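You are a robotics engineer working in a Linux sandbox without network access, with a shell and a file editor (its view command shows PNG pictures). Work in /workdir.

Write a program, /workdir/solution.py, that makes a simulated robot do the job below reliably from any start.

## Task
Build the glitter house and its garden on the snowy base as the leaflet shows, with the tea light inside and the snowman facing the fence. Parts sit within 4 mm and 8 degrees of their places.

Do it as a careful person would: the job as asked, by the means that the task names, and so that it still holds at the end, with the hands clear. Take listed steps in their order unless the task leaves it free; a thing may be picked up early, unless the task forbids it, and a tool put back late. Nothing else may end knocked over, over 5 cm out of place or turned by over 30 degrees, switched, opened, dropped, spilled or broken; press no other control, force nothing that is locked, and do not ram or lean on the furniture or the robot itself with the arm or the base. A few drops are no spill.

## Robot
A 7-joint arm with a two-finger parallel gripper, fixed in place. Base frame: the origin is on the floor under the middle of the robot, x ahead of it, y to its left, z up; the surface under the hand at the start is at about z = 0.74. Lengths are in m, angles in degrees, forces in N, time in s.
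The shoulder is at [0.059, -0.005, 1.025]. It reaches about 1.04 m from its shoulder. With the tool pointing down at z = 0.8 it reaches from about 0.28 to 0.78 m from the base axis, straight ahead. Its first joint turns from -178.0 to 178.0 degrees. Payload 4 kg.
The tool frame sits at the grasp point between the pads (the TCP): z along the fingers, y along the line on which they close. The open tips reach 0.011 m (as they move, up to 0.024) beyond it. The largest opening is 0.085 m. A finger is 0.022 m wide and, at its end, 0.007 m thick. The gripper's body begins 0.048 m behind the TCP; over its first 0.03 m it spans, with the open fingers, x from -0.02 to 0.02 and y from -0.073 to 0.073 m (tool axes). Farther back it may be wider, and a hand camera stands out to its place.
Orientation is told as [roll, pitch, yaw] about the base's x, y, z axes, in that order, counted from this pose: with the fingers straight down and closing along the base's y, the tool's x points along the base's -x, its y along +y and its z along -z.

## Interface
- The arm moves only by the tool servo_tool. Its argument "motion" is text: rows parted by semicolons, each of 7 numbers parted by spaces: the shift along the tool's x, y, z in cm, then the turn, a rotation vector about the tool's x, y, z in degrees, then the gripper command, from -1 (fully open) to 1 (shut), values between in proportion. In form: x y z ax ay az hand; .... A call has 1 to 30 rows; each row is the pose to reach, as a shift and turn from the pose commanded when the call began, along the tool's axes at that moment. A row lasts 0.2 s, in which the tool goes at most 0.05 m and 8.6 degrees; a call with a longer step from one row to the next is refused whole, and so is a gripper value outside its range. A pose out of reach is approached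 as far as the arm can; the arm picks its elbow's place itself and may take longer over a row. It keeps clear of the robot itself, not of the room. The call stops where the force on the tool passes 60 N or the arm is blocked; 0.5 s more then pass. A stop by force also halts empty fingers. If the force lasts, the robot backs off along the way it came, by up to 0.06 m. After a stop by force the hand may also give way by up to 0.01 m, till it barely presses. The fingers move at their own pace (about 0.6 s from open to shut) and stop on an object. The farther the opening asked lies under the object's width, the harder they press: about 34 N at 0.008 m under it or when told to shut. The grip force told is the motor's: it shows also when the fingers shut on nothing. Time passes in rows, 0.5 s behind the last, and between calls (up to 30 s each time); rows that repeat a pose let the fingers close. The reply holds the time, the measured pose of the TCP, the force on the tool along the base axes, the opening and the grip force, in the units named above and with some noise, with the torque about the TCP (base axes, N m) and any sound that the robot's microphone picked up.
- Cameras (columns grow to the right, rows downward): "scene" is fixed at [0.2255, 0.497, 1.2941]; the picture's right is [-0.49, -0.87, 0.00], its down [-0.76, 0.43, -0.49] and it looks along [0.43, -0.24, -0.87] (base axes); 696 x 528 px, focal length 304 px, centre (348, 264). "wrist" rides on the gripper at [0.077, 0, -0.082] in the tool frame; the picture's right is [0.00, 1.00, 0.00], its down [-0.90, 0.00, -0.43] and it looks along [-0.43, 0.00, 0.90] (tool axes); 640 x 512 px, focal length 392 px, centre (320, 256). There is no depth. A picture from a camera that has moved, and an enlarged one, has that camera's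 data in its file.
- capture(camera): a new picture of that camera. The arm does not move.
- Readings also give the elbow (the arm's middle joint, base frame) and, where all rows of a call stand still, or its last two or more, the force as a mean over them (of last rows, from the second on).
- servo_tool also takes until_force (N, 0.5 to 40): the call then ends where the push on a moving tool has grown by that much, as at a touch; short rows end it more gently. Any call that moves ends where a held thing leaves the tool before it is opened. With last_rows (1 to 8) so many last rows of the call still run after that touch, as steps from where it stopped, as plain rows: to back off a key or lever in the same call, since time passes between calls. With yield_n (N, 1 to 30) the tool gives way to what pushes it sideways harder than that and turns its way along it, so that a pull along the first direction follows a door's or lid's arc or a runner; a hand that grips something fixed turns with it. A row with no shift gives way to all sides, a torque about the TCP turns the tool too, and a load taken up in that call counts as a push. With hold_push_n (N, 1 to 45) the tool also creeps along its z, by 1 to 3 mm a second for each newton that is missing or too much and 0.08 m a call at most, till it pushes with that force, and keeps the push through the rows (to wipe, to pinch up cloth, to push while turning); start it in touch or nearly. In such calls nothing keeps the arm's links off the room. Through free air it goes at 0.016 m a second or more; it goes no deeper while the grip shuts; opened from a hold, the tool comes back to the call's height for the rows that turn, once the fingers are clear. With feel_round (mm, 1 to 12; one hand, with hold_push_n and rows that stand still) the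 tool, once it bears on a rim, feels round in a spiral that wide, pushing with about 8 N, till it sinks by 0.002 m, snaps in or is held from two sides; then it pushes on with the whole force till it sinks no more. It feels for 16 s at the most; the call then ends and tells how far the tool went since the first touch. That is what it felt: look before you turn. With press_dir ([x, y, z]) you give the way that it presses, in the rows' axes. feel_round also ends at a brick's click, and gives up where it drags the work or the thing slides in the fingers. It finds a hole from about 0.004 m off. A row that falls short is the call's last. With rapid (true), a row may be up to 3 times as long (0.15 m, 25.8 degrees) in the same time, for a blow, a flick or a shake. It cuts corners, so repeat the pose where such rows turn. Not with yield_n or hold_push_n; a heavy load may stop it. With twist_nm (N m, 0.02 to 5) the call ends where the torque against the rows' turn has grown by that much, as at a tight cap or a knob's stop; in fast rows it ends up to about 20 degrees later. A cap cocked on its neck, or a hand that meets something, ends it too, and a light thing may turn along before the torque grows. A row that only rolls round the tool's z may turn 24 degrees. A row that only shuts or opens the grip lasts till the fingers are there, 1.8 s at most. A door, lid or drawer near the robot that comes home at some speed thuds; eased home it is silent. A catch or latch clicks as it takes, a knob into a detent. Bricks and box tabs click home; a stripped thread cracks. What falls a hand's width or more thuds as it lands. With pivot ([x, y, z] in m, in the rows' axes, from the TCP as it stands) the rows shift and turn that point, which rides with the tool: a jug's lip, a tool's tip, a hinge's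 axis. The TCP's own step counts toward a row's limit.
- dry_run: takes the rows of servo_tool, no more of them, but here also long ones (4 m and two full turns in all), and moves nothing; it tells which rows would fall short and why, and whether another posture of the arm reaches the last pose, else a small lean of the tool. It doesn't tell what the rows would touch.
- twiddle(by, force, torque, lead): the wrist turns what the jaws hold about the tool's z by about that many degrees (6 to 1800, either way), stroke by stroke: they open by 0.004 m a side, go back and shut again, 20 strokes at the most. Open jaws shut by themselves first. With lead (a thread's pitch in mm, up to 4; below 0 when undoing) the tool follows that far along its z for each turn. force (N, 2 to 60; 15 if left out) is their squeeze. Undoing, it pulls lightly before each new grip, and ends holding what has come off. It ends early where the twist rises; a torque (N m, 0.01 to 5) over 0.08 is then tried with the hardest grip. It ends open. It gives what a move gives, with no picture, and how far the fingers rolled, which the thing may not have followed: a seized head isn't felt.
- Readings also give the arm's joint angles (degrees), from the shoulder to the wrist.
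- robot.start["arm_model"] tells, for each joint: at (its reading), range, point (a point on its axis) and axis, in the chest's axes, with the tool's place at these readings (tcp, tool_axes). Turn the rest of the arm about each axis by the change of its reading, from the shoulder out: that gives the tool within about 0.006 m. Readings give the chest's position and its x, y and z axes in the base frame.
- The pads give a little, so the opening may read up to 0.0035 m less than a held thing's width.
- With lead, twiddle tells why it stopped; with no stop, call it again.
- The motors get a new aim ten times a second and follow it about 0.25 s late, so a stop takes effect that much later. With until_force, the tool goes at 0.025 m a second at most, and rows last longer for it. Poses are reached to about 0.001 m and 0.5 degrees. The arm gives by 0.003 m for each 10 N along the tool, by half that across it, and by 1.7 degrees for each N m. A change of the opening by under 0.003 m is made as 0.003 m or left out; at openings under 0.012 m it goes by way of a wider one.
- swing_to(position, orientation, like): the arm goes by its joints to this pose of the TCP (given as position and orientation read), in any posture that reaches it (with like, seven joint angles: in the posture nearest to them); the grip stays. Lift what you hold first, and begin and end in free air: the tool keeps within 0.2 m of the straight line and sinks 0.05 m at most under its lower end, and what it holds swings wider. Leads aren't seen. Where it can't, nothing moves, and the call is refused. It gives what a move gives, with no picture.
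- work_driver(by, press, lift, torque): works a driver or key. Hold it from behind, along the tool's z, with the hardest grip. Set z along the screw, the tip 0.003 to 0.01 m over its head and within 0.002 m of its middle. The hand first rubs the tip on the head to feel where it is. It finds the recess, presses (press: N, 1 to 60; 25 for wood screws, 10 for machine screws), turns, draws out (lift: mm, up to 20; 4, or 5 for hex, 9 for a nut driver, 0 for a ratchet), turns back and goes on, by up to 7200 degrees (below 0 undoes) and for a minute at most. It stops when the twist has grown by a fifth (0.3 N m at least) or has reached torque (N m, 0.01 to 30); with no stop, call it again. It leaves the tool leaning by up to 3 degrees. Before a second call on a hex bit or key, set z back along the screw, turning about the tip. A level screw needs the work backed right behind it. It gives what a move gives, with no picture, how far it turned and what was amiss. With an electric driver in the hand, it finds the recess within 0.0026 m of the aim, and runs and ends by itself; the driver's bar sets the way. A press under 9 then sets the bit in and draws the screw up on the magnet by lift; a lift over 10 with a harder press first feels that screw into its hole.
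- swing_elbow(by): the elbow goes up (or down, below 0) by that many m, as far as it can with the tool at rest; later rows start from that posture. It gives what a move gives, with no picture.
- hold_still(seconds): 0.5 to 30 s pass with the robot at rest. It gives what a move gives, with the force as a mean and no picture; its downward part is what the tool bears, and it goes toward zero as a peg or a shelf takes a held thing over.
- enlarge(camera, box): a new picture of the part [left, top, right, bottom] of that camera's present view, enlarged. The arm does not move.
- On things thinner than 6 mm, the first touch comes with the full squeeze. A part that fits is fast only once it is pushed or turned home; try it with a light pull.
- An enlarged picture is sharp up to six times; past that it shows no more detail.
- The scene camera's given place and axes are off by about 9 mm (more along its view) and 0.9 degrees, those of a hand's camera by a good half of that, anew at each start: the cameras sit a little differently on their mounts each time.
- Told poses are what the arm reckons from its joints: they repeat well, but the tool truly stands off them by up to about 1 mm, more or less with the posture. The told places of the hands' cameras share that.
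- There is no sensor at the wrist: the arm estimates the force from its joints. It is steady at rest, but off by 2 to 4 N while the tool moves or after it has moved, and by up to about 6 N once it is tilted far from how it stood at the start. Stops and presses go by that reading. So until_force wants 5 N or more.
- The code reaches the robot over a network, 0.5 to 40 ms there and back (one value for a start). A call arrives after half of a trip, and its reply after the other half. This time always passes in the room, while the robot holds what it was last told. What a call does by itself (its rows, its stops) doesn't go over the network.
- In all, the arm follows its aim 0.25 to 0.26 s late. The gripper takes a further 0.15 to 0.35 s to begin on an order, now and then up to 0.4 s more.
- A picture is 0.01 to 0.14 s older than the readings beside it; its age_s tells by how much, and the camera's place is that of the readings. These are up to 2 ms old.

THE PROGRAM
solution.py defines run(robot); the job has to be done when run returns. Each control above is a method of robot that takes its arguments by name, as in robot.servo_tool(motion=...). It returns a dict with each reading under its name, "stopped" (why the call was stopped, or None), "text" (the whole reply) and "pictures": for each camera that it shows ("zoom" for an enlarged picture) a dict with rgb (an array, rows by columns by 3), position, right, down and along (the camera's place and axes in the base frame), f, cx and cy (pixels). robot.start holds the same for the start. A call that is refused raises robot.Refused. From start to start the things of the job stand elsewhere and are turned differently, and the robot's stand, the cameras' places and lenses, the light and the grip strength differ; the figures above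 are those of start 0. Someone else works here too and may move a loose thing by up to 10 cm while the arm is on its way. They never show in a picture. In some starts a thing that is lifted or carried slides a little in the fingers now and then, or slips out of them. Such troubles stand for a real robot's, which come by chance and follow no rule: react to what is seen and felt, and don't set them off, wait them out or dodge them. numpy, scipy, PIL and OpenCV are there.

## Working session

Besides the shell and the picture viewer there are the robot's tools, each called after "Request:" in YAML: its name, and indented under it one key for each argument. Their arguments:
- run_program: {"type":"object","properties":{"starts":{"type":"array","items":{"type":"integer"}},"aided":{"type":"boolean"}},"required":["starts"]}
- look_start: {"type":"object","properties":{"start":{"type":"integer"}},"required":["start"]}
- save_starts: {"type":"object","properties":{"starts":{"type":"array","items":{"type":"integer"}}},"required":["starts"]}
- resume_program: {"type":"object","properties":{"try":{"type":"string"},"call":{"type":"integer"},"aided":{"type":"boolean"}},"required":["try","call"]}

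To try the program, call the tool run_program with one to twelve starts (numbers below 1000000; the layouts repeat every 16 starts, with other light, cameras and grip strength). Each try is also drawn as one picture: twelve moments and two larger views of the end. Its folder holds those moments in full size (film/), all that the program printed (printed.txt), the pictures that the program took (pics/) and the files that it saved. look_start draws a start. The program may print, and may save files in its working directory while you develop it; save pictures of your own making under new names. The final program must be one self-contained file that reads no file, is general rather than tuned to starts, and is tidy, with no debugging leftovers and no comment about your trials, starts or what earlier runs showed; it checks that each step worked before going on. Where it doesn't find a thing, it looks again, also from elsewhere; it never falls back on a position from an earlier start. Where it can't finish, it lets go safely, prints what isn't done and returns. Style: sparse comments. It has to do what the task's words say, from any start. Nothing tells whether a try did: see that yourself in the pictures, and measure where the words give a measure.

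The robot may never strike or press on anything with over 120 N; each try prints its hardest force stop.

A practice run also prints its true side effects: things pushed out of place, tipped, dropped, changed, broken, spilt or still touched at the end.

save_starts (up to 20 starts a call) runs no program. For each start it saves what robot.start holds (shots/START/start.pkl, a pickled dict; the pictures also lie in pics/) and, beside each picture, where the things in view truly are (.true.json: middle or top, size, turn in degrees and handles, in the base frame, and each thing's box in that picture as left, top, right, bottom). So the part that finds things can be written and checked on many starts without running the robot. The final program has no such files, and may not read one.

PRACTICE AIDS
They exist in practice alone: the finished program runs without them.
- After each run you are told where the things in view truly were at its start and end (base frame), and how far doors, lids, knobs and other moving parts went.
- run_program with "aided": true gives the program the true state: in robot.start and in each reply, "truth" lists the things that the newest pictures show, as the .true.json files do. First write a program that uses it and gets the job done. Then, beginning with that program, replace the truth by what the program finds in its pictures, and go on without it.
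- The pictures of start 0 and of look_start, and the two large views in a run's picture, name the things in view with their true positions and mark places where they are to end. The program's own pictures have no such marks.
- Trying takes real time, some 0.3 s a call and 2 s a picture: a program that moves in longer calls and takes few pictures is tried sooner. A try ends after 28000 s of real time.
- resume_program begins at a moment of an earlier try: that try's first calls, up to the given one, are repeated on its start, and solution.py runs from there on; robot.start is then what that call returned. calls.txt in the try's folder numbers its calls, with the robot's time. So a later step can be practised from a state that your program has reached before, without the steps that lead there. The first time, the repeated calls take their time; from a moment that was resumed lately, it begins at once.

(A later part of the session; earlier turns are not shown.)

```bash
cd /workdir; cat src/a_kit.py src/b_arm.py
```

```text
"""Builds the glitter house and its garden on the snowy base, in the leaflet's order.

The hand camera is calibrated on the base. Parts are found by matching small solid models
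to its pictures, gripped where the hand has room and reach, measured again in the fingers,
set into their sockets by feel, and checked. What has moved, tipped or dropped is looked
for again and stood up.
"""
from collections import Counter, defaultdict
from contextlib import suppress
from functools import cache, cached_property

import cv2
import numpy as np
from scipy import ndimage
from scipy.spatial import ConvexHull
from scipy.spatial.transform import Rotation

MM = 0.001
X, Y, Z = np.eye(3)
UPRIGHT = [np.eye(3)]
TABLE_GUESS = 0.74
BOARD = 18 * MM  # height of the base and of the rack
DEPTH = 11 * MM  # of sockets and slots


class Setback(Exception):
    """A step did not work out; it may be tried afresh."""


# ---------------------------------------------------------------- poses

def turn(axis, degrees):
    return cv2.Rodrigues(np.radians(np.multiply(axis, degrees), dtype=float))[0]


def rotvec(rot):
    return Rotation.from_matrix(rot).as_rotvec(degrees=True)


def pose(place=(0, 0, 0), rot=np.eye(3)):
    out = np.eye(4)
    out[:3, :3], out[:3, 3] = rot, place
    return out


def spin(degrees, place=(0, 0, 0)):
    return pose(place, turn(Z, degrees))


def shifted(frame, by):
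    return pose(frame[:3, 3] + by, frame[:3, :3])


def inverse(frame):
    return pose(-frame[:3, 3] @ frame[:3, :3], frame[:3, :3].T)


def apply(frame, points):
    return points @ frame[:3, :3].T + frame[:3, 3]


def norm(vectors):
    return np.sqrt(np.square(vectors).sum(-1))


def unit(vectors):
    return vectors / (norm(vectors)[..., None] + 1e-12)


def angle(a, b):
    return np.degrees(np.arccos(np.clip(unit(a) @ unit(b), -1, 1)))


def wrap(degrees):
    return (degrees + 180) % 360 - 180


def yaw_of(frame):
    return np.degrees(np.arctan2(frame[1, 0], frame[0, 0]))


def gap(a, b):
    """Distance and angle between two poses."""
    return norm(a[:3, 3] - b[:3, 3]), norm(rotvec(a[:3, :3].T @ b[:3, :3]))


def grid(centre, half, step):
    ticks = np.arange(-half, half + step / 2, step)
    return np.stack(np.meshgrid(centre[0] + ticks, centre[1] + ticks), -1).reshape(-1, 2)


# ---------------------------------------------------------------- the kit, in mm

class Piece:
    """A convex solid of one colour."""

    def __init__(self, colour, corners):
        self.colour = colour
        self.corners = np.array(corners, float) * MM
        self.hull = ConvexHull(self.corners)
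        self.planes = np.unique(self.hull.equations.round(6), axis=0)
        self.centre = self.corners.mean(0)
        self.radius = norm(self.corners - self.centre).max()

    def skin(self, spacing):
        """Evenly spread surface points and their normals."""
        a, b, c = self.corners[self.hull.simplices].transpose(1, 0, 2)
        area = np.cumsum(norm(np.cross(b - a, c - a))) / 2
        k = np.arange(max(int(area[-1] / spacing ** 2), 1)) + 0.5
        face = np.searchsorted(area, k / len(k) * area[-1])
        u, v = np.sqrt(k * 0.754878 % 1)[:, None], (k * 0.56984 % 1)[:, None]
        points = a[face] * (1 - u) + b[face] * u * (1 - v) + c[face] * u * v
        return points, self.hull.equations[face, :3]

    def contains(self, points):
        return (points @ self.planes[:, :3].T + self.planes[:, 3]).max(1) < 0.02 * MM


def box(colour, xs, ys, zs):
    return Piece(colour, [(x, y, z) for x in xs for y in ys for z in zs])


def slab(colour, outline, ys):
    return Piece(colour, [(x, y, z) for x, z in outline for y in ys])


def circle(radius, count=24, at=(0, 0)):
    a = np.arange(count) * 2 * np.pi / count
    return np.c_[at[0] + radius * np.cos(a), at[1] + radius * np.sin(a)]


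def lathe(colour, *rings):
    return Piece(colour, [(x, y, z) for radius, z in rings for x, y in circle(radius)])


def ball(colour, radius, z):
    return lathe(colour, *[(radius * np.cos(a), z + radius * np.sin(a)) for a in np.linspace(-1.4, 1.4, 11)])


def board(colour, half_x, half_y, rounding):
    rim = [(x + np.sign(x) * (half_x - rounding), y + np.sign(y) * (half_y - rounding))
           for x, y in circle(rounding, 24) @ turn(Z, 7.5)[:2, :2]]
    return Piece(colour, [(x, y, z) for x, y in rim for z in (0, BOARD / MM)])


class Grip:
    """The fingers close along `axis` on `centre`, with their tips `beyond` mm past it (the first is best).

    They may come in at any of `tilts` about that axis, counted from straight above.
    """

    def __init__(self, centre, axis, width, beyond, cost=0.0, tilts=range(-180, 180, 10)):
        self.centre, self.axis = np.multiply(centre, MM), np.array(axis, float)
        self.width, self.beyond, self.cost, self.tilts = width * MM, np.multiply(beyond, MM), cost, tilts


class Shape:
    """A kind of thing. It looks the same in `folds` turns about its z (24 stands for round)."""

    def __init__(self, pieces, folds=1, grips=(), soft=False, panel=False, spacing=2.5):
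        self.pieces, self.folds, self.grips, self.soft, self.panel = pieces, folds, grips, soft, panel
        self.corners = np.vstack([p.corners for p in pieces])
        self.height = self.corners[:, 2].max()
        self.middle = (self.corners.min(0) + self.corners.max(0)) / 2
        self.radius = norm(self.corners - self.middle).max()
        self.spacing = spacing * MM
        points, normals, colours = [], [], []
        for piece in pieces:
            p, n = piece.skin(self.spacing)
            bare = ~np.any([other.contains(p + 0.05 * MM * n) for other in pieces], axis=0)
            points.append(p[bare]), normals.append(n[bare]), colours.extend([piece.colour] * bare.sum())
        self.skin, self.normals, self.colours = np.vstack(points), np.vstack(normals), np.array(colours)
        self.cloud = np.vstack([self.skin] + [p.corners[::1 + len(p.corners) // 50] for p in pieces])

    def twins(self, frame):
        return [frame @ spin(360 * k / self.folds) for k in range(self.folds)]

    @cache
    def rests(self):
        """The turns that bring it from upright to the other ways in which it can lie."""
        centre = np.average([p.centre for p in self.pieces], axis=0, weights=[p.hull.volume for p in self.pieces])
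        downs = [-Z]
        for down in np.unique(ConvexHull(self.corners).equations[:, :3].round(4), axis=0):
            side = unit(np.cross(down, (1, 2, 3)))
            rocked = down + circle(0.15, 12) @ [side, np.cross(down, side)]
            heights = ((self.corners - centre) @ unit(np.vstack([down, rocked])).T).max(0)
            twins = np.array([twin[:3, :3] @ down for twin in self.twins(np.eye(4))])
            steady = heights[0] < (5 * MM if self.panel else heights.min() + 0.1 * MM)
            if steady and (twins @ np.transpose(downs)).max() < 0.85:
                downs.append(down)
        return [turn(unit(np.cross(down, -Z) + 1e-6 * X), angle(down, -Z)) for down in downs[1:]]


def tree(colour, radius, height, grip_z, width):
    radii, zs = np.linspace(radius, 3, 6), np.linspace(14, height, 6)
    tiers = [lathe(colour, (radii[k], zs[k]), (radii[k + 1] - 1.2, zs[k + 1])) for k in range(4)]
    top = lathe(colour, (radii[4], zs[4]), (1.3, height - 1.2), (0.2, height))
    grips, edge, taper = [], np.linspace(0, 11, 12), radius / (height - 14)
    for tilt in range(0, 91, 10):  # tilted pads meet the cone where it is wider
        down, aside = edge * np.sin(np.radians(tilt)), edge * np.cos(np.radians(tilt))
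        met = 2 * np.sqrt(((width / 2 + taper * down) ** 2 - aside ** 2).max())
        grips.append(Grip((0, 0, grip_z), Y, met, [0], tilts={tilt, -tilt}))
    return Shape([lathe('trunk', (9, 0), (9, 14)), *tiers, top], 24, grips, soft=True)


def panel(colour, pieces, folds, grips, width, z):
    """A flat part with a tab. It is held by its faces, or else by its edges.

    When it lies flat, the pads' lowest corners reach down to its underside.
    """
    by_edges = [Grip((0, 0, z), X, width, [5], 4, range(-20, 21, 10))]
    for tilt in [*range(-130, -19, 10), *range(20, 131, 10)]:
        ahead = turn(X, tilt) @ -Z
        down = np.sign(ahead[1]) * Y
        corner = 11 * unit((down - ahead * (ahead @ down)).round(6))
        by_edges.append(Grip(z * Z + 1.5 * down - corner, X, width, [0], 4.5, [tilt]))
    return Shape([box(colour, (-15, 15), (-1.5, 1.5), (0, 11))] + pieces, folds, grips + by_edges, panel=True)


def window(x, z, half_x, half_z):
    return box('yellow', (x - half_x, x + half_x), (-1.7, 1.7), (z - half_z, z + half_z))


def gable(pieces, folds, places):
    face = slab('pink', [(-32, 11), (32, 11), (32, 59), (0, 91), (-32, 59)], (-1.5, 1.5))
    grips = [Grip((s * x, 0, z), Y, 3, [8, 5], x / 20) for x, z in places for s in ((-1, 1) if x else (1,))]
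    return panel('pink', [face] + pieces, folds, grips, 64, 40)


def roof():
    pieces = [box('pink', (-8, 8), (-8, 8), (42, 66.5)), box('snow', (-8.3, 8.3), (-8.3, 8.3), (66.5, 68))]
    for s in (-1, 1):
        pieces.append(slab('red', [(0, 42), (0, 45.5), (42 * s, 3.5), (42 * s, 0)], (-39, 39)))
        pieces.append(slab('snow', [(0, 45.5), (0, 46.1), (16 * s, 30.1), (16 * s, 29.5)], (-39, 39)))
    by_chimney = [Grip((0, 0, 59), axis, 16, [10, 6, 2, -2]) for axis in (X, Y)]
    by_slope = [Grip((32 * s, y, 11.7), unit(s * X + Z), 2.5, [5], 4) for s in (-1, 1) for y in (-28, 0, 28)]
    return Shape(pieces, 2, by_chimney + by_slope + [Grip((0, 0, 38), Y, 78, [10, 6], 4)])


def snowman():
    nose = Piece('carrot', [(0, -14.2, 45)] + [(x, -8.3, z) for x, z in circle(1.7, 8, (0, 45))])
    pieces = [box('grey', (-9, 9), (-9, 9), (0, 13)), ball('snow', 12.2, 24.5), ball('snow', 8.8, 43.5),
              lathe('red', (8, 34.5), (8, 38)), lathe('black', (8.4, 50.5), (8.4, 52)),
              lathe('black', (6, 52), (6, 61)), nose]
    return Shape(pieces, 1, [Grip((0, 0, 24.5), turn(Z, a)[:, 0], 24.4, [9, 5, 2]) for a in range(0, 180, 15)])


def fence():
    pickets = [slab('brown', [(x - 2.7, 11), (x + 2.7, 11), (x + 2.7, 32.5), (x, 36), (x - 2.7, 32.5)], (-1.5, 1.5))
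               for x in np.linspace(-21.8, 21.8, 6)]
    rails = [box('brown', (-24, 24), (-1.4, 1.4), zs) for zs in ((11, 16.5), (26, 30))]
    grips = [Grip((x, 0, 28), Y, 3, [11, 8, 5], abs(x) / 20) for x in (0, -8.7, 8.7, -15, 15)]
    return panel('brown', pickets + rails, 2, grips, 49, 22)


def leaflet():
    return Shape([Piece('paper', [(x, y + dy, z) for x in (-210, 210) for y, z in ((0, 0), (189, 265))
                                  for dy in (0, 4)])], spacing=9)


SHAPES = {
    'tea light': Shape([lathe('shade', (18.5, 0), (18.5, 22.4)), lathe('cream', (18.4, 22.4), (18, 23)),
                        lathe('orange', (2, 23), (4, 29), (0.5, 40))], 24,
                       [Grip((0, 0, 19), Y, 37, [6.5, 4, 1, -2]), Grip((0, 0, 12), Y, 37, [6, 3], 2)]),
    'window gable': gable([window(0, 39, 11.3, 11)], 2, [(0, 74), (12, 70), (21, 60)]),
    'door gable': gable([slab('dark green', circle(8.3, 16, (0, 64)), (-3, 3)),
                         slab('dark green', [(-9.5, 11), (9.5, 11), *circle(9.5, 16, (0, 34.5))], (-2, 2))], 1,
                        [(0, 82), (12, 76), (22, 58)]),
    'low wall': panel('pink', [box('pink', (-27.5, 27.5), (-1.5, 1.5), (11, 55)),
                               window(-13, 33.5, 6.8, 8.3), window(13, 33.5, 6.8, 8.3)], 2,
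                      [Grip((x, 0, 44), Y, 3, [10, 5, 0, -4], abs(x) / 20) for x in (0, -10, 10, -20, 20)], 55, 33),
    'roof': roof(),
    'green tree': tree('green', 19, 91, 41, 23.3),
    'gold tree': tree('gold', 16, 74, 35, 20.5),
    'blue tree': tree('blue', 14, 61, 30, 18.7),
    'present': Shape([box('red', (-10, 10), (-10, 10), (0, 28)), box('yellow', (-2, 2), (-10.1, 10.1), (0.2, 28.1)),
                      box('yellow', (-10.1, 10.1), (-2, 2), (0.2, 28.1))], 4,
                     [Grip((0, 0, z), axis, 20, [7, 4, 1, -2], cost) for axis in (X, Y)
                      for z, cost in ((20, 0), (12, 2))], spacing=2),
    'snowman': snowman(),
    'lamp post': Shape([lathe('wood', (9, 0), (9, 14.5)), lathe('black', (5, 14.5), (3, 20)),
                        lathe('black', (3, 20), (3, 51)), lathe('yellow', (7, 51), (7, 64)),
                        lathe('black', (7.9, 64), (1.5, 70))], 24,
                       [Grip((0, 0, 60), Y, 15.6, [10, 5, 1, -2, -5])], spacing=2),
    'fence': fence(),
}
RACK = Shape([board('wood', 37.5, 135, 4)], 2, spacing=5)
RACK_SLOTS = [pose((0, y * MM, BOARD - DEPTH)) for y in range(-115, 116, 46)]
RACKED = ['fence', 'fence', 'low wall', 'low wall', 'door gable', 'window gable']
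LEAFLET = leaflet()

# The leaflet's steps: part, socket (x, y, turn) on the base, and the side from which to come in.
STEPS = [
    ('tea light', (-25, 28, 0), (0, 0)),
    ('window gable', (-25, 58, 0), (0, 0)),
    ('low wall', (-55.5, 28, 90), (0, -4)),
    ('low wall', (5.5, 28, 90), (0, -4)),
    ('door gable', (-25, -2, 0), (0, -4)),
    ('roof', (-25, 28, 0), (0, 0)),
    ('blue tree', (-92, 46, 0), (0, 0)),
    ('gold tree', (88, 8, 0), (0, 0)),
    ('green tree', (56, 48, 0), (0, 0)),
    ('present', (86, -50, 0), (0, 0)),
    ('snowman', (40, -18, 0), (0, 0)),
    ('lamp post', (-88, -16, 0), (0, 0)),
    ('fence', (-72, -58, 0), (0, 0)),
    ('fence', (22, -58, 0), (0, 0)),
]
ROOF_SEAT = BOARD + 38 * MM


def seat_of(name, socket):
    x, y, yaw = socket
    return spin(yaw, (x * MM, y * MM, ROOF_SEAT if name == 'roof' else BOARD - DEPTH))


def base_marks():
    """Outlines of the sockets' mouths and of the path."""
    def oblong(half_x, half_y):
        return np.array([(-half_x, -half_y), (half_x, -half_y), (half_x, half_y), (-half_x, half_y)])

    marks = [('path', oblong(9, 33) + (-25, -42))]
    for name, (x, y, yaw), _ in STEPS:
        if SHAPES[name].panel:
            outline = oblong(16.9, 3.15) @ turn(Z, yaw)[:2, :2]
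        elif SHAPES[name].folds == 24:
            outline = circle(21 if name == 'tea light' else 11.1, 12) @ turn(Z, 15)[:2, :2]
        elif name != 'roof':
            outline = oblong(11.75, 11.75) if name == 'present' else oblong(10.75, 10.75)
        else:
            continue
        marks.append(('hole', outline + (x, y)))
    return marks


def base_edges():
    """Points on the borders of the snow, and the way out of the snow at each."""
    rim = np.array([(-112, -76), (-112, 76), (112, 76), (112, -76)])
    points, normals = [], []
    for outline, spare in [(rim, 9)] + [(outline, 1) for _, outline in base_marks()]:
        for a, b in zip(outline, np.roll(outline, -1, 0)):
            along, length = unit(b - a), norm(b - a) - 2 * spare
            count = max(int(length / 3), 1)
            for k in range(count):
                points.append([*(a + along * (spare + length * (k + 0.5) / count)) * MM, BOARD])
                normals.append([-along[1], along[0], 0])
    return np.array(points), np.array(normals)


BASE = Shape([board('snow', 112, 76, 8)] + [Piece(colour, [(x, y, z) for x, y in outline for z in (17, 18.1)])
                                           for colour, outline in base_marks()], spacing=4)
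BASE_EDGES = base_edges()


class Thing:
    """A thing on the table; one that has a holder moves with it."""

    def __init__(self, name, shape, local, holder=None):
        self.name, self.shape, self.local, self.holder = name, shape, local, holder

    @property
    def pose(self):
        return self.local if self.holder is None else self.holder.pose @ self.local

    @property
    def middle(self):
        return apply(self.pose, self.shape.middle)

    def put(self, frame, holder=None):
        self.holder, self.local = holder, frame if holder is None else inverse(holder.pose) @ frame

    @property
    def tilt(self):
        return angle(self.pose[:3, 2], Z)

    @property
    def cloud(self):
        return apply(self.pose, self.shape.cloud)

    def off(self, goal):
        """Distance and angle from a goal, or from the nearest pose that looks the same."""
        distance = norm(self.middle - apply(goal, self.shape.middle))
        if self.shape.folds == 24:
            return distance, angle(self.pose[:3, 2], goal[:3, 2])
        return distance, min(gap(self.pose, twin)[1] for twin in self.shape.twins(goal))


class Spot(Thing):
    """A place to set a part. It comes down `side` mm off the place until it is just over it."""

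    def __init__(self, local, holder=None, cost=0.0, side=(0, 0)):
        super().__init__('spot', None, local, holder)
        self.cost, self.side = cost, np.r_[side, 0] * MM


# ---------------------------------------------------------------- the arm and its hand

FINGERS_DOWN = np.diag([-1.0, 1.0, -1.0])
WIDEST = 85 * MM
CAMERA_AT = np.array([0.077, 0, -0.082])
CAMERA_ALONG = unit(np.array([-0.43, 0, 0.90]))


def tip_reach(opening):
    """How far the finger tips stand out beyond the TCP."""
    return (np.sqrt(57.15 ** 2 - (opening / MM / 2 - 5.2) ** 2) - 32.8) * MM


def hand_boxes(opening):
    """The +y half of the hand as boxes (centres, half sizes) in the tool frame; the pad is first."""
    y, tip = opening / MM / 2, tip_reach(opening) / MM
    boxes = [((0, y + 3.5, tip - 19), (11, 3.5, 19)), ((0, y + 10, tip - 25), (11, 4, 19)),
             ((0, y + 17, tip - 52), (15, 17, 7)), ((0, 0, -78), (15, 44, 28)), ((0, 0, -200), (38, 38, 96)),
             ((-43, 0, -107), (14, 19, 22)), ((82, 0, -104), (19, 15, 19)), ((40, 0, -160), (41, 46, 24))]
    knuckle = np.array([57 + y / 6, -68 - y * 0.58])
    for start, end, half_x in (((y + 26, tip - 54), knuckle, 14), ((y + 7, tip - 45), (12.7, -81), 19.5)):
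        boxes += [((0, *at), (half_x, 7.5, 7.5)) for at in np.linspace(start, end, 5)[1:]]
    return np.array(boxes, float).transpose(1, 0, 2) * MM


def hand_shape(opening, margin=1.2):
    """The part of the hand that its camera can see."""
    pieces = [box('black', *[(c - h - margin, c + h + margin) for c, h in zip(centre * (1, side, 1), half)])
              for centre, half in zip(*hand_boxes(opening) / MM) if centre[2] > -76 for side in (-1, 1)]
    return Shape(pieces, spacing=1000)


@cache
def hand_cloud(millimetres):
    """Points on the hand's surface at this opening."""
    points = []
    for centre, half in zip(*hand_boxes(millimetres * MM)):
        counts = (2 * half / (3 * MM if centre[2] > -0.03 else 6 * MM)).astype(int) + 2
        cube = np.stack(np.meshgrid(*[np.linspace(-1, 1, n) for n in counts]), -1).reshape(-1, 3)
        points.append(centre + half * cube[abs(cube).max(1) == 1])
    points = np.vstack(points)
    return np.vstack([points[points[:, 1] >= 0] * (1, side, 1) for side in (-1, 1)])


class Hold:
    """One way to hold a shape; `tool` is the tool's pose in the shape's frame."""

    def __init__(self, grip, side, tilt, beyond):
        y, z = grip.axis * side, turn(grip.axis, tilt) @ unit(grip.axis * grip.axis[2] - Z)
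        self.tool = pose(grip.centre - z * (tip_reach(grip.width) - beyond), np.c_[np.cross(y, z), y, z])
        self.grip, self.opening = grip, min(grip.width + 11 * MM, WIDEST)
        self.cost = grip.cost + min((grip.beyond[0] - beyond) / (5 * MM), 2)

    def fits(self, shape):
        """Whether the pads alone touch the shape."""
        points = apply(inverse(self.tool), shape.cloud)
        points[:, 1] = abs(points[:, 1])
        centres, halves = hand_boxes(self.grip.width)
        gaps = (abs(points[:, None] - centres) - halves).max(2).min(0)
        return (shape.soft or gaps[0] > -0.6 * MM) and gaps[1:].min() > 2 * MM

    def room(self, tool):
        """Points on the open hand, and on the finger tips once shut, which may brush the table."""
        y, z = self.grip.width / 2 + 3 * MM, tip_reach(self.grip.width)
        tips = np.array([(x, side * y, z) for x in (-11 * MM, 0, 11 * MM) for side in (-1, 1)])
        return np.vstack([apply(tool, hand_cloud(round(self.opening / MM))), apply(tool, tips) + 1.2 * MM * Z])


@cache
def holds(shape):
    ways = [Hold(grip, side, tilt, beyond) for grip in shape.grips for side in (1, -1)
            for tilt in grip.tilts for beyond in grip.beyond]
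    return [hold for hold in ways if hold.fits(shape)]


def way_out(tool):
    """The steepest way up that runs along the pads."""
    return unit(Z - tool[:3, 1] * tool[2, 1])


def tool_pose(place, yaw, pitch=0.0):
    return pose(place, turn(Z, yaw) @ turn(Y, pitch) @ FINGERS_DOWN)


def view_pose(target, yaw, pitch, distance):
    """The tool pose from which the hand camera looks at `target`."""
    rot = tool_pose(target, yaw, pitch)[:3, :3]
    return pose(target - rot @ (CAMERA_AT + CAMERA_ALONG * distance), rot)


def lean_and_yaw(tool):
    """Splits a tool orientation into a turn about the vertical, followed by a lean."""
    lean = unit(np.cross(-Z, tool[:3, 2])) * angle(-Z, tool[:3, 2])
    return lean, yaw_of(turn(lean, -1) @ tool[:3, :3] @ FINGERS_DOWN)


class Arm:
    def __init__(self, robot):
        self.robot = robot
        model = robot.start['arm_model']
        joints = np.array(model['point'])
        self.shoulder = robot.start['chest position'] + np.r_[joints[0, :2], joints[1, 2]]
        self.upper_arm, self.forearm = norm(joints[3] - joints[1]), norm(joints[5] - joints[3])
        self.hand_length = norm(model['tcp'] - joints[5])
        self.asked = WIDEST
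        self.note(robot.start)

    def note(self, reply):
        self.reply = reply
        rot = Rotation.from_euler('xyz', reply['orientation'], degrees=True).as_matrix()
        self.pose = pose(reply['position'], rot @ FINGERS_DOWN)
        self.opening, self.squeeze = reply['opening'], reply['finger_force']
        return reply

    def bearing(self, place):
        return np.degrees(np.arctan2(place[1] - self.shoulder[1], place[0] - self.shoulder[0]))

    def wrist(self, tool):
        return tool[:3, 3] - self.hand_length * tool[:3, 2]

    def slack(self, tool):
        """How much farther the arm could stretch."""
        return self.upper_arm + self.forearm - norm(self.wrist(tool) - self.shoulder)

    def posture(self, tool):
        """With the elbow up: the forearm's roll, the wrist's bend and the hand's winding (-360 to 0 is allowed)."""
        reach = self.wrist(tool) - self.shoulder
        across, length = unit(np.array([-reach[1], reach[0], 0])), norm(reach)
        cosine = (self.forearm ** 2 + length ** 2 - self.upper_arm ** 2) / (2 * self.forearm * length)
        forearm = turn(across, np.degrees(np.arccos(np.clip(cosine, -1, 1)))) @ reach
        hinge = np.cross(forearm, tool[:3, 2])
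        sign = 1 if hinge @ across > 0 else -1
        winding = np.degrees(np.arctan2(-sign * hinge @ tool[:3, 0], sign * hinge @ tool[:3, 1]))
        return angle(sign * hinge, across), sign * angle(forearm, tool[:3, 2]), winding % 360 - 360

    def winding(self, tool):
        return self.posture(tool)[2]

    def within_reach(self, tool, slack=0.012):
        """The same pose, leaned outward as far as the reach demands."""
        axis = turn(Z, self.bearing(tool[:3, 3])) @ -Y
        for degrees in range(0, 60, 2):
            leaned = pose(tool[:3, 3], turn(axis, degrees) @ tool[:3, :3])
            if self.slack(leaned) >= slack:
                break
        return leaned

    @staticmethod
    def line(start, goal, step, extra_turn=0):
        """Evenly spaced poses from start to goal."""
        (lean0, yaw0), (lean1, yaw1) = lean_and_yaw(start), lean_and_yaw(goal)
        shift, by = goal[:3, 3] - start[:3, 3], wrap(yaw1 - yaw0) + extra_turn
        count = int(max(norm(shift) / step, (abs(by) + norm(lean1 - lean0)) / 7.5)) + 1
        return [pose(start[:3, 3] + shift * s,
                     turn(lean0 + (lean1 - lean0) * s, 1) @ turn(Z, yaw0 + by * s) @ FINGERS_DOWN)
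                for s in np.arange(1, count + 1) / count]

    def line_to(self, goal, step):
        """A line from here that turns the hand round the way that the last joint allows."""
        swing = wrap(self.bearing(self.wrist(goal)) - self.bearing(self.wrist(self.pose)))
        by = wrap(lean_and_yaw(goal)[1] - lean_and_yaw(self.pose)[1]) - swing
        by += wrap(self.winding(goal) - self.winding(self.pose) - by)
        extra = min((0, -360, 360), key=lambda extra: max(abs(self.reply['joint angles'][6] + by + extra), 188))
        return self.line(self.pose, goal, step, extra)

    def rows(self, poses):
        hand = np.clip(1 - 2 * self.asked / WIDEST, -1, 1)
        steps = [inverse(self.pose) @ p for p in poses]
        return '; '.join(' '.join(f'{v:.4f}' for v in (*s[:3, 3] * 100, *rotvec(s[:3, :3]), hand)) for s in steps)

    def follow(self, poses, **options):
        """Goes through the poses; returns why it was stopped, or None."""
        while poses:
            path = self.dense([self.pose] + poses)
            batch, poses = path[:20], path[20:]
            rest = [] if poses or options else [batch[-1]]
            stopped = self.note(self.robot.servo_tool(motion=self.rows(batch + rest), **options))['stopped']
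            if stopped:
                return stopped
        return None

    @staticmethod
    def dense(poses):
        out = []
        for a, b in zip(poses, poses[1:]):
            distance, degrees = gap(a, b)
            count = int(max(distance / 0.048, degrees / 8.4)) + 1
            by = rotvec(a[:3, :3].T @ b[:3, :3])
            out += [pose(a[:3, 3] + (b[:3, 3] - a[:3, 3]) * s, a[:3, :3] @ turn(by, s))
                    for s in np.arange(1, count + 1) / count]
        return out

    def fingers(self, opening):
        self.asked = min(opening, WIDEST)
        self.note(self.robot.servo_tool(motion=self.rows([self.pose] * 4)))

    def raise_elbow(self):
        """Brings the elbow back up if it has wandered to the side."""
        reach = unit(self.wrist(self.pose) - self.shoulder)
        if abs((self.reply['elbow'] - self.shoulder) @ unit(np.cross(reach, Z))) > 0.1:
            self.note(self.robot.swing_elbow(by=0.3))

    @property
    def twisted(self):
        """Whether the wrist has turned over."""
        joints = self.reply['joint angles']
        return abs(joints[4]) > 110

    def swing(self, goal):
        """Goes to a pose in free air by the joints, into the elbow-up posture."""
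        orientation = Rotation.from_matrix(goal[:3, :3] @ FINGERS_DOWN).as_euler('xyz', degrees=True)
        like = [self.bearing(goal[:3, 3]), 30, 0, 80, 0, 70, self.winding(goal) + 180]
        self.note(self.robot.swing_to(position=goal[:3, 3].tolist(), orientation=orientation.tolist(),
                                      like=[float(v) for v in like]))
```

```bash
cd /workdir; cat src/c_eyes.py src/d_match.py
```

```text
# ---------------------------------------------------------------- pictures

def passing(rays, centre, radius):
    """Which rays from the origin pass through a sphere."""
    return (rays @ centre) ** 2 > centre @ centre - radius ** 2


def cast(eye, rays, things):
    """What each ray meets first: its distance, the thing's index (-1 for none) and its colour."""
    depth, owner = np.full(len(rays), np.inf), np.full(len(rays), -1)
    colour = np.full(len(rays), 'table', 'U12')
    for k, thing in enumerate(things):
        frame = thing.pose
        start, along = apply(inverse(frame), eye), rays @ frame[:3, :3]
        near = np.flatnonzero(passing(along, thing.shape.middle - start, thing.shape.radius))
        for piece in thing.shape.pieces if len(near) else ():
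            some = near[passing(along[near], piece.centre - start, piece.radius)]
            if not len(some):
                continue
            rate = along[some] @ piece.planes[:, :3].T + 1e-12
            reach = -(piece.planes[:, :3] @ start + piece.planes[:, 3]) / rate
            enter = np.where(rate < 0, reach, 0).max(1)
            hit = (enter < np.where(rate > 0, reach, np.inf).min(1)) & (enter < depth[some])
            depth[some[hit]], owner[some[hit]], colour[some[hit]] = enter[hit], k, piece.colour
    return depth, owner, colour


class Camera:
    """What is learnt about a camera: how it sits on its mount, and its colour balance."""

    def __init__(self):
        self.mount, self.gain = np.eye(4), np.ones(3, np.float32)


class View:
    def __init__(self, picture, camera, tool=None, opening=None):
        self.camera, self.hand = camera, [] if tool is None else [Thing('hand', hand_shape(opening), tool)]
        self.rgb = np.asarray(picture['rgb'], np.float32)
        self.f, self.centre = picture['f'], np.array([picture['cx'], picture['cy']]) - 0.5
        axes = np.c_[picture['right'], picture['down'], picture['along']]
        self.told = pose(picture['position'], Rotation.from_matrix(axes).as_matrix())
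        self.refresh()

    @cached_property
    def tints(self):
        return tint(cv2.GaussianBlur(self.rgb, None, 0.7), self.camera.gain)

    def place(self, mount):
        self.frame = self.told @ mount
        self.eye = self.frame[:3, 3]

    def refresh(self):
        self.place(self.camera.mount)
        self.free = np.ones(self.rgb.shape[:2], np.float32)
        self.free = self.without(self.hand)

    def without(self, things, margin=0):
        """The mask of the pixels that neither the hand nor these things cover."""
        free = self.free.copy()
        for thing in things:
            for piece in thing.shape.pieces:
                corners = apply(thing.pose, piece.corners)
                corners = corners[(corners - self.eye) @ self.frame[:3, 2] > 0.01]
                if len(corners) > 2:
                    cv2.fillConvexPoly(free, cv2.convexHull(self.project(corners).round().astype(np.int32)), 0)
        return cv2.erode(free, np.ones((2 * margin + 1,) * 2))

    def project(self, points):
        x, y, z = self.frame[:3, :3].T @ (points - self.eye).reshape(-1, 3).T
        scale = self.f / np.maximum(z, 1e-3)
        return np.c_[x * scale + self.centre[0], y * scale + self.centre[1]].reshape(*points.shape[:-1], 2)

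    def rays(self, pixels):
        return unit(np.c_[(pixels - self.centre) / self.f, np.ones(len(pixels))]) @ self.frame[:3, :3].T

    def on_level(self, pixels, z):
        rays = self.rays(pixels)
        return self.eye + rays * (z - self.eye[2]) / np.minimum(rays[:, 2:], -1e-6)

    def whiteness(self):
        rgb = self.rgb * self.camera.gain
        return np.minimum(rgb[..., 2], 1.05 * rgb[..., 0])


def sample(image, pixels):
    """The image at the given pixels; 0 outside it."""
    flat = pixels.reshape(-1, 2).astype(np.float32)
    rows = np.resize(flat, (len(flat) // 2048 + 1, 2048, 2)) if len(flat) > 2048 else np.r_[flat, flat[:0]][None]
    values = cv2.remap(image, rows, None, cv2.INTER_LINEAR) if len(flat) else image[:1, :0]
    return values.reshape(-1, *image.shape[2:])[:len(flat)].reshape(pixels.shape[:-1] + image.shape[2:])


# ---------------------------------------------------------------- the base

def spot_base(view, level, around, half):
    """Likely poses of the base in a picture, best first, each with its likeness."""
    cell, size = 2.5 * MM, 61
    places = grid(around, half, cell)
    side = round(len(places) ** 0.5)
    pixels = view.project(np.c_[places, np.full(len(places), level + BOARD)])
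    plan, seen = (sample(image, pixels).reshape(side, side) for image in (view.whiteness(), view.free))
    plan = np.log(np.where(seen > 0.99, plan, np.median(plan[seen > 0.99])) + 20)
    flat = np.c_[grid((0, 0), size * cell, cell), np.zeros((2 * size + 1) ** 2)]
    best, yaws = np.zeros(plan.shape), np.zeros(plan.shape)
    snow = np.zeros((2 * size + 1,) * 2, np.float32)
    snow.flat[:] = (abs(flat[:, 0]) < 0.112) & (abs(flat[:, 1]) < 0.076)
    inside = cv2.dilate(snow, np.ones((11, 11)))
    for _, outline in base_marks():
        cv2.fillConvexPoly(snow, (16 * (outline * MM / cell + size)).astype(np.int32), 0.2, cv2.LINE_8, 4)
    snow = cv2.GaussianBlur(snow, None, 1)
    plan = cv2.copyMakeBorder(plan, size, size, size, size, cv2.BORDER_CONSTANT, value=float(np.median(plan)))
    for yaw in range(0, 360, 5):
        warp = cv2.getRotationMatrix2D((size, size), -yaw, 1)
        pattern, mask = (cv2.warpAffine(image, warp, snow.shape) for image in (snow, inside))
        pattern = (pattern - np.average(pattern, weights=mask)) * mask
        mean, square = (cv2.matchTemplate(image, mask / mask.sum(), cv2.TM_CCORR) for image in (plan, plan ** 2))
        match = cv2.matchTemplate(plan, pattern, cv2.TM_CCORR)
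        match /= np.sqrt((square - mean ** 2 + 0.01) * (pattern ** 2).sum() * mask.sum())
        best, yaws = np.maximum(best, match), np.where(match > best, yaw, yaws)
    peaks = np.flatnonzero(best == ndimage.maximum_filter(best, 41))
    return [(spin(yaws.flat[k], (*places[k], level)), best.flat[k]) for k in peaks[np.argsort(-best.flat[peaks])[:3]]]


def snow_borders(view, frame, reach, others):
    """Where the snow ends, near each of the base's edge points; also which of them are in sight."""
    points, normals = apply(frame, BASE_EDGES[0]), BASE_EDGES[1] @ frame[:3, :3].T
    out, aside = np.linspace(-reach, reach, 41), np.linspace(-1.3 * MM, 1.3 * MM, 5)
    pixels = view.project(points[:, None, None] + out[:, None, None] * normals[:, None, None]
                          + aside[:, None] * np.cross(normals, Z)[:, None, None])
    in_sight = sample(view.without(others, 2), pixels).min((1, 2)) > 0.99
    profile = sample(view.whiteness(), pixels).mean(2)
    level = np.percentile(profile[:, :16], 60, axis=1) + 1e-3
    white = np.clip((profile / level[:, None] - 0.62) / 0.36, 0, 1)
    last = np.cumsum(white - 0.5, 1).argmax(1)
    found = in_sight & (last > 2) & (last < 38)
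    if found.any():
        found &= level > 0.5 * np.median(level[found])
    before, after = (white[np.arange(len(last)), np.minimum(last + k, 40)] for k in (0, 1))
    offset = out[last] + np.clip((before - 0.5) / np.maximum(before - after, 1e-3), 0, 1) * reach / 20
    return view.project(points + offset[:, None] * normals), found, in_sight


def fit_base(views, frame, reaches, others=(), calibrate=False):
    """Fits the base's pose, and the hand camera's mount if asked; returns it with the share of edges that agree."""
    camera, start = views[0].camera, frame
    rim = (abs(BASE_EDGES[0][:, :2]) > (0.11, 0.0755)).any(1)
    play = np.array([10 * MM, 10 * MM, 3] + [2 * MM, 4 * MM, 4 * MM, 4 * MM, 0.5, 0.5, 0.5] * calibrate)
    x = np.zeros(len(play))
    if calibrate:
        start = shifted(frame, (TABLE_GUESS - frame[2, 3]) * Z)
        x[3:] = np.r_[frame[2, 3] - TABLE_GUESS, camera.mount[:3, 3], rotvec(camera.mount[:3, :3])] / play[3:]

    def unpack(x):
        x = x * play
        moved = start @ spin(x[2], (x[0], x[1], x[3] if calibrate else 0))
        return moved, pose(x[4:7], turn(x[7:], 1)) if calibrate else camera.mount

    def misses(x):
        moved, mount = unpack(x)
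        out = []
        for view, (pixels, found, _) in zip(views, borders):
            view.place(mount)
            places = apply(inverse(moved), view.on_level(pixels[found], moved[2, 3] + BOARD))
            out.append(((places - BASE_EDGES[0][found]) * BASE_EDGES[1][found]).sum(1) / MM)
        return np.concatenate(out)

    for reach in reaches:
        borders = [snow_borders(view, frame, reach * MM, others) for view in views]
        for _, found, _ in borders:
            found &= rim | (reach <= 5)
        for widen in (4, 2, 1, 1, 1):
            miss = misses(x)
            slopes = np.transpose([100 * (misses(x + 0.01 * e) - miss) for e in np.eye(len(x))])
            weights = 1 / (1 + (miss / (widen * reach / 10)) ** 2)
            x -= np.linalg.solve(slopes.T * weights @ slopes + np.eye(len(x)), slopes.T * weights @ miss + x)
        frame, camera.mount = unpack(x)
        miss = misses(x)
    pixel = np.mean([norm(view.eye - frame[:3, 3]) / view.f / MM for view in views])
    return frame, (abs(miss) < 0.3 + 0.7 * pixel).sum() / max(sum(in_sight.sum() for _, _, in_sight in borders), 25)


# ---------------------------------------------------------------- matching models to pictures

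TABLE_RGB = np.array([80, 110, 85], np.float32)
# Log of red over green, of blue over green and of brightness, with the table at TABLE_RGB; then the spreads.
TINTS = {
    'table': (-.30, -.24, 4.45, .025, .025, .35), 'snow': (-.125, -.105, 4.9, .03, .03, .35),
    'hole': (-.19, -.02, 4.2, .03, .03, .4), 'path': (.06, -.29, 4.65, .03, .03, .3),
    'paper': (-.095, -.16, 4.8, .02, .02, .35), 'cream': (-.07, -.22, 5.0, .03, .03, .25),
    'shade': (-.16, -.28, 4.3, .05, .04, .35), 'grey': (-.15, -.17, 4.3, .035, .04, .3),
    'black': (-.12, -.07, 3.2, .06, .07, .35), 'pink': (.18, -.15, 4.38, .07, .06, .35),
    'red': (.85, -.05, 3.9, .18, .08, .45), 'orange': (.24, -.88, 4.35, .08, .15, .3),
    'carrot': (.42, -.55, 4.15, .15, .18, .35), 'yellow': (.08, -.82, 4.3, .07, .2, .3),
    'gold': (.01, -.58, 4.35, .04, .08, .25), 'wood': (.07, -.42, 4.3, .05, .045, .4),
    'brown': (.35, -.57, 3.45, .08, .09, .4), 'trunk': (.02, -.48, 3.45, .09, .07, .35),
    'green': (-.63, -.49, 3.95, .08, .06, .3), 'dark green': (-.58, -.44, 3.45, .1, .07, .3),
    'blue': (-.41, .15, 4.3, .07, .06, .3)}
PALE = ('snow', 'paper', 'cream', 'shade', 'grey')


def tint(rgb, gain):
    """The three logs as in TINTS, and how far the pixel is blown out."""
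    logs = np.log(rgb * gain + 6) @ np.float32([[1, 0, 1 / 3], [-1, -1, 1 / 3], [0, 1, 1 / 3]])
    blown = np.clip((rgb[..., 1] - 245) / 8, 0, 1) * np.clip((rgb[..., 0] + rgb[..., 2] - 450) / 30, 0, 1)
    return np.concatenate([logs, blown[..., None]], -1)


def likeness(tints, colour, slack=1.0):
    """How well tints match a colour, or each row of them its own colour."""
    names = np.reshape(colour, (-1, 1) if np.ndim(colour) else ())
    values = np.float32([TINTS[name] for name in names.flat]).reshape(*names.shape, 6)
    off = np.square((tints[..., :3] - values[..., :3]) / values[..., 3:]) @ np.full(3, 1 / 9 / slack ** 2, np.float32)
    return np.maximum(1 / (1 + off ** 2), tints[..., 3] * np.isin(names, PALE))


def colour_at(view, colour, pixels):
    return likeness(sample(view.tints, pixels), colour)


def balance(views):
    """Sets the camera's gains by the green of the table."""
    rgb = np.vstack([cv2.blur(view.rgb, (5, 5))[::4, ::4].reshape(-1, 3) for view in views])
    green = (rgb[:, 1] > 1.1 * rgb[:, 0]) & (rgb[:, 1] > 1.03 * rgb[:, 2]) & (rgb[:, 1] > 40)
    if green.any():
        views[0].camera.gain = TABLE_RGB / np.median(rgb[green], axis=0)


def outline(view, thing, others):
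    """Visible border points of a thing's pieces: places on it, outward normals in the picture, colours."""
    points, normals, colours = [np.zeros((0, 3))], [np.zeros((0, 2))], []
    for piece in thing.shape.pieces:
        corners = apply(thing.pose, piece.corners)
        if ((corners - view.eye) @ view.frame[:3, 2]).min() < 0.02:
            continue
        pixels = view.project(corners)
        ring = cv2.convexHull(pixels.astype(np.float32), returnPoints=False)[:, 0]
        sides = pixels[np.roll(ring, -1)] - pixels[ring]
        ends = np.cumsum(norm(sides))
        at = np.arange(1, ends[-1], max(2.5, ends[-1] / 300))
        k = np.searchsorted(ends, at)
        back = ((ends[k] - at) / norm(sides[k]))[:, None]
        points.append(piece.corners[ring[k]] * back + piece.corners[np.roll(ring, -1)[k]] * (1 - back))
        normals.append(unit(sides[k, ::-1] * (1, -1)))
        colours += [piece.colour] * len(at)
    points, normals, colours = np.vstack(points), np.vstack(normals), np.array(colours, 'U12')
    places = apply(thing.pose, points)
    pixels = view.project(places)
    keep = (abs(pixels - view.centre) < view.centre - 5).all(1)
    points, normals, colours, places, pixels = (a[keep] for a in (points, normals, colours, places, pixels))
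    scene = [thing] + [other for other in others if other is not thing] + view.hand
    _, owner, inside = cast(view.eye, view.rays(pixels - 1.5 * normals), scene)
    depth, _, outside = cast(view.eye, view.rays(pixels + 1.5 * normals), scene)
    clear = cast(view.eye, view.rays(pixels), scene)[0] > norm(places - view.eye) - 1.5 * MM
    keep = clear & (owner == 0) & (inside == colours) & (outside != colours) & (depth > norm(places - view.eye) - 4 * MM)
    return points[keep], normals[keep], colours[keep]


def find_borders(view, pixels, normals, colours, reach):
    """How far along each normal the given colour really ends, and how sure that is."""
    steps = np.arange(-reach - 4, reach + 5)
    aside = np.array([-1, 0, 1])[:, None] * normals[:, None, None, ::-1] * (1, -1)
    line = sample(view.rgb, pixels[:, None, None] + steps[:, None, None] * normals[:, None, None] + aside)
    line = line.mean(2)
    pairs = (line[:, 1:] + line[:, :-1]) / 2
    inner, outer = pairs[:, 1:-6], pairs[:, 6:-1]
    within, beyond = tint(inner, view.camera.gain), tint(outer, view.camera.gain)
    contrast = norm((within - beyond)[..., :3] / (0.12, 0.12, 0.45))
    sure = likeness(within, colours, 1.3) * (1 - 0.7 * likeness(beyond, colours)) * contrast ** 2 / (1 + contrast ** 2)
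    best = (sure * (1 + 0.05 * contrast) * (1 - 0.4 * (steps[4:-4] / reach) ** 2)).argmax(1)
    rows = np.arange(len(best))
    way = inner[rows, best] - outer[rows, best]
    weighed = way - 0.7 * way.mean(1, keepdims=True)
    near = line[rows[:, None], best[:, None] + np.arange(2, 7)] - outer[rows, best, None]
    share = np.clip((near * weighed[:, None]).sum(2) / ((way * weighed).sum(1, keepdims=True) + 1e-6), 0, 1)
    return steps[best + 4] + share.sum(1) - 2.5, sure[rows, best]


def fit(thing, views, others, play, reaches, about=None):
    """Moves the thing onto its borders in the pictures; returns the share of them that agree.

    `play` is how far it may be off along and about the axes of `about`, in mm and degrees.
    """
    start, about = thing.pose, pose(thing.middle) if about is None else about
    play, x = np.r_[play, 0.5], np.zeros(7)

    def placed(x):
        return about @ pose(x[:3] * play[:3] * MM, turn(x[3:6] * play[3:6], 1)) @ inverse(about) @ start

    for reach in reaches:
        slopes, misses, weights, scales = [], [], [], []
        for view in views:
            points, normals, colours = outline(view, thing, others)
            if len(points) < 8:
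                continue
            pixel = np.median(norm(apply(thing.pose, points) - view.eye)) / view.f / MM
            pixels = view.project(apply(thing.pose, points))
            offsets, sure = find_borders(view, pixels, normals, colours, int(max(reach / pixel, 3)))
            moved = [view.project(apply(placed(x + 0.01 * e), points)) for e in np.eye(7)[:6]]
            slopes.append(np.c_[(100 * (moved - pixels) * normals).sum(2).T, np.full(len(sure), play[6])])
            misses.append(offsets - x[6] * play[6])
            weights.append(sure * 25 / (len(sure) + 50) / (0.4 ** 2 + (0.25 / pixel) ** 2))
            scales.append(np.c_[np.full(len(sure), max(reach / pixel / 3, 0.8)), sure, np.full(len(sure), pixel)])
        if not slopes:
            return 0.0
        slopes, misses, weights, (scale, sure, pixel) = np.vstack(slopes), np.hstack(misses), np.hstack(weights), np.vstack(scales).T
        change = np.zeros(7)
        for widen in (3, 2, 1, 1, 1):
            w = weights / (1 + ((misses - slopes @ change) / (widen * scale)) ** 2)
            change = np.linalg.solve(slopes.T * w @ slopes + np.eye(7), slopes.T * w @ misses - x)
        x += change
        thing.put(placed(x), thing.holder)
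    return np.sum((sure > 0.25) & (abs(misses - slopes @ change) < 0.9 + 0.4 / pixel)) / (len(sure) + 6)


def showing(thing, views, others):
    """How much of the thing's surface has the colours it should, and how much should be visible."""
    scene, shape, total, count = [other for other in others if other is not thing], thing.shape, 0, 0
    places, normals = apply(thing.pose, shape.skin), shape.normals @ thing.pose[:3, :3].T
    for view in views:
        pixels, rays = view.project(places), unit(places - view.eye)
        facing = -(rays * normals).sum(1) * (abs(pixels - view.centre) < view.centre).all(1)
        front = np.flatnonzero(facing > 0.1)
        depth = cast(view.eye, rays[front], [thing] + scene + view.hand)[0]
        front = front[depth > norm(places[front] - view.eye) - 0.5 * MM]
        for colour in set(shape.colours[front]):
            some = front[shape.colours[front] == colour]
            total += facing[some] @ colour_at(view, colour, pixels[some, None] + circle(1, 4)).max(1)
        count += facing[front].sum()
    return total, count


def agreement(thing, views, others):
    total, count = showing(thing, views, others)
    return total / (count + 3)


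def explained(thing, view, others):
    """The area of the picture that has the colours the thing would give it, less a toll on the rest."""
    pixels = grid(view.project(thing.middle) // 3 * 3, 180, 3)
    pixels = pixels[(abs(pixels - view.centre) < view.centre).all(1)]
    scene = [thing] + [other for other in others if other is not thing] + view.hand
    _, owner, colours = cast(view.eye, view.rays(pixels), scene)
    return sum((colour_at(view, colour, pixels[(owner == 0) & (colours == colour)]) - 0.2).sum()
               for colour in set(colours[owner == 0]))


def scatter(shape, colour, count):
    """Indices of surface points of one colour, each as far as can be from those before it."""
    indices = np.flatnonzero(shape.colours == colour)
    points = np.c_[shape.skin, shape.normals * shape.radius / 4][indices]
    chosen, distance = [], np.full(len(points), np.inf)
    for _ in range(int(count * (len(points) / len(shape.skin)) ** 0.5) + 1):
        chosen.append(distance.argmax())
        distance = np.minimum(distance, norm(points - points[chosen[-1]]))
    return indices[chosen]


def hunt(shape, views, masks, places, attitudes, peaks, turns):
    """The likeliest poses of a shape: so many `turns` of the `attitudes` at each of so many `peaks` of `places`."""
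    colours = np.unique(shape.colours)
    chosen = [scatter(shape, colour, 70) for colour in colours]
    maps, nearby = [], np.zeros((len(places), 2))
    for view, mask in zip(views, masks):
        size = shape.radius * view.f / max(view.eye[2] - places[0, 2], 0.1) / 2
        wide, narrow = (int(1.8 * size) | 1,) * 2, (int(size) | 1,) * 2
        tints, mask = view.tints[::2, ::2], np.ascontiguousarray(mask[::2, ::2])
        images = [likeness(tints, colour) * mask for colour in colours]
        standing_out = [image - mask * 0.8 * cv2.blur(image, wide) / (cv2.blur(mask, wide) + 0.01) for image in images]
        bare = (0.05 + 0.3 * likeness(tints, 'table')) * mask
        maps.append([cv2.blur(np.dstack([image - bare, mask]), (2, 2)) for image in standing_out])
        nearby += sample(cv2.blur(np.dstack([np.max(images, axis=0), mask]), narrow),
                         view.project(places + apply(attitudes[0], shape.middle)) / 2)

    def scores(attitude, places, thin=1):
        total = np.zeros((len(places), 2))
        for view, images in zip(views, maps):
            middles = places + apply(attitude, shape.middle)
            near = np.flatnonzero((abs(view.project(middles) - view.centre) < view.centre + 3e3 * shape.radius).all(1))
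            rays = unit(middles[near] - view.eye) @ attitude[:3, :3]
            for some, image in zip(chosen, images):
                some = some[:len(some) // thin + 1]
                facing = np.maximum(-rays @ shape.normals[some].T, 0)
                pixels = view.project(places[near, None] + apply(attitude, shape.skin[some])) / 2 + 0.5
                total[near] += thin * (facing[:, None] @ sample(image, pixels))[:, 0]
        return total[:, 0] / (total[:, 1] + 12 + (shape.radius / 0.03) ** 3)

    places = places[np.argsort(-nearby[:, 0] / (nearby[:, 1] + 0.3))[:max(len(places) // 3, 1500)]]
    rough = np.max([scores(attitude, places, 3) for attitude in attitudes[::3]], axis=0)
    rots, found = np.array(attitudes)[:, :3, :3], []
    while len(found) < peaks * turns and rough.max() > -np.inf:
        distance = norm(places - places[rough.argmax()])
        rough[distance < np.clip(0.6 * shape.radius, 0.015, 0.03)] = -np.inf
        close = places[np.argsort(distance)[:45]]
        table = np.array([scores(attitude, close) for attitude in attitudes])
        for _ in range(turns):
            k, at = np.unravel_index(table.argmax(), table.shape)
            found.append((table[k, at], shifted(attitudes[k], close[at])))
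            table[(rots * rots[k]).sum((1, 2)) > 1 + 2 * np.cos(np.radians(35))] = -np.inf
    return [frame for score, frame in sorted(found, key=lambda pair: -pair[0])[:peaks * turns // 2] if score > 0]


def resting(shape, rests):
    """A shape on a level top in all turns of these rests, with its middle over the origin."""
    folds = shape.folds if rests is UPRIGHT else 1
    rots = [turn(Z, yaw) @ rest for rest in rests for yaw in np.arange(0, 360 / folds, 15 if shape.radius < 0.1 else 4)]
    return [pose((*-(rot @ shape.middle)[:2], -(shape.corners @ rot[2]).min()), rot) for rot in rots]


def tumbled(shape):
    """A shape in any attitude, with its middle at the origin."""
    spread = 80 if shape.folds < 24 else 200
    tilts = np.degrees(np.arccos(np.linspace(1, -1, spread)))
    rots = [turn(Z, 137.5 * k) @ turn(X, tilt) @ turn(Z, yaw - 137.5 * k)
            for k, tilt in enumerate(tilts) for yaw in np.arange(0, 360 / shape.folds, 22.5)]
    return [pose(-rot @ shape.middle, rot) for rot in rots]
```

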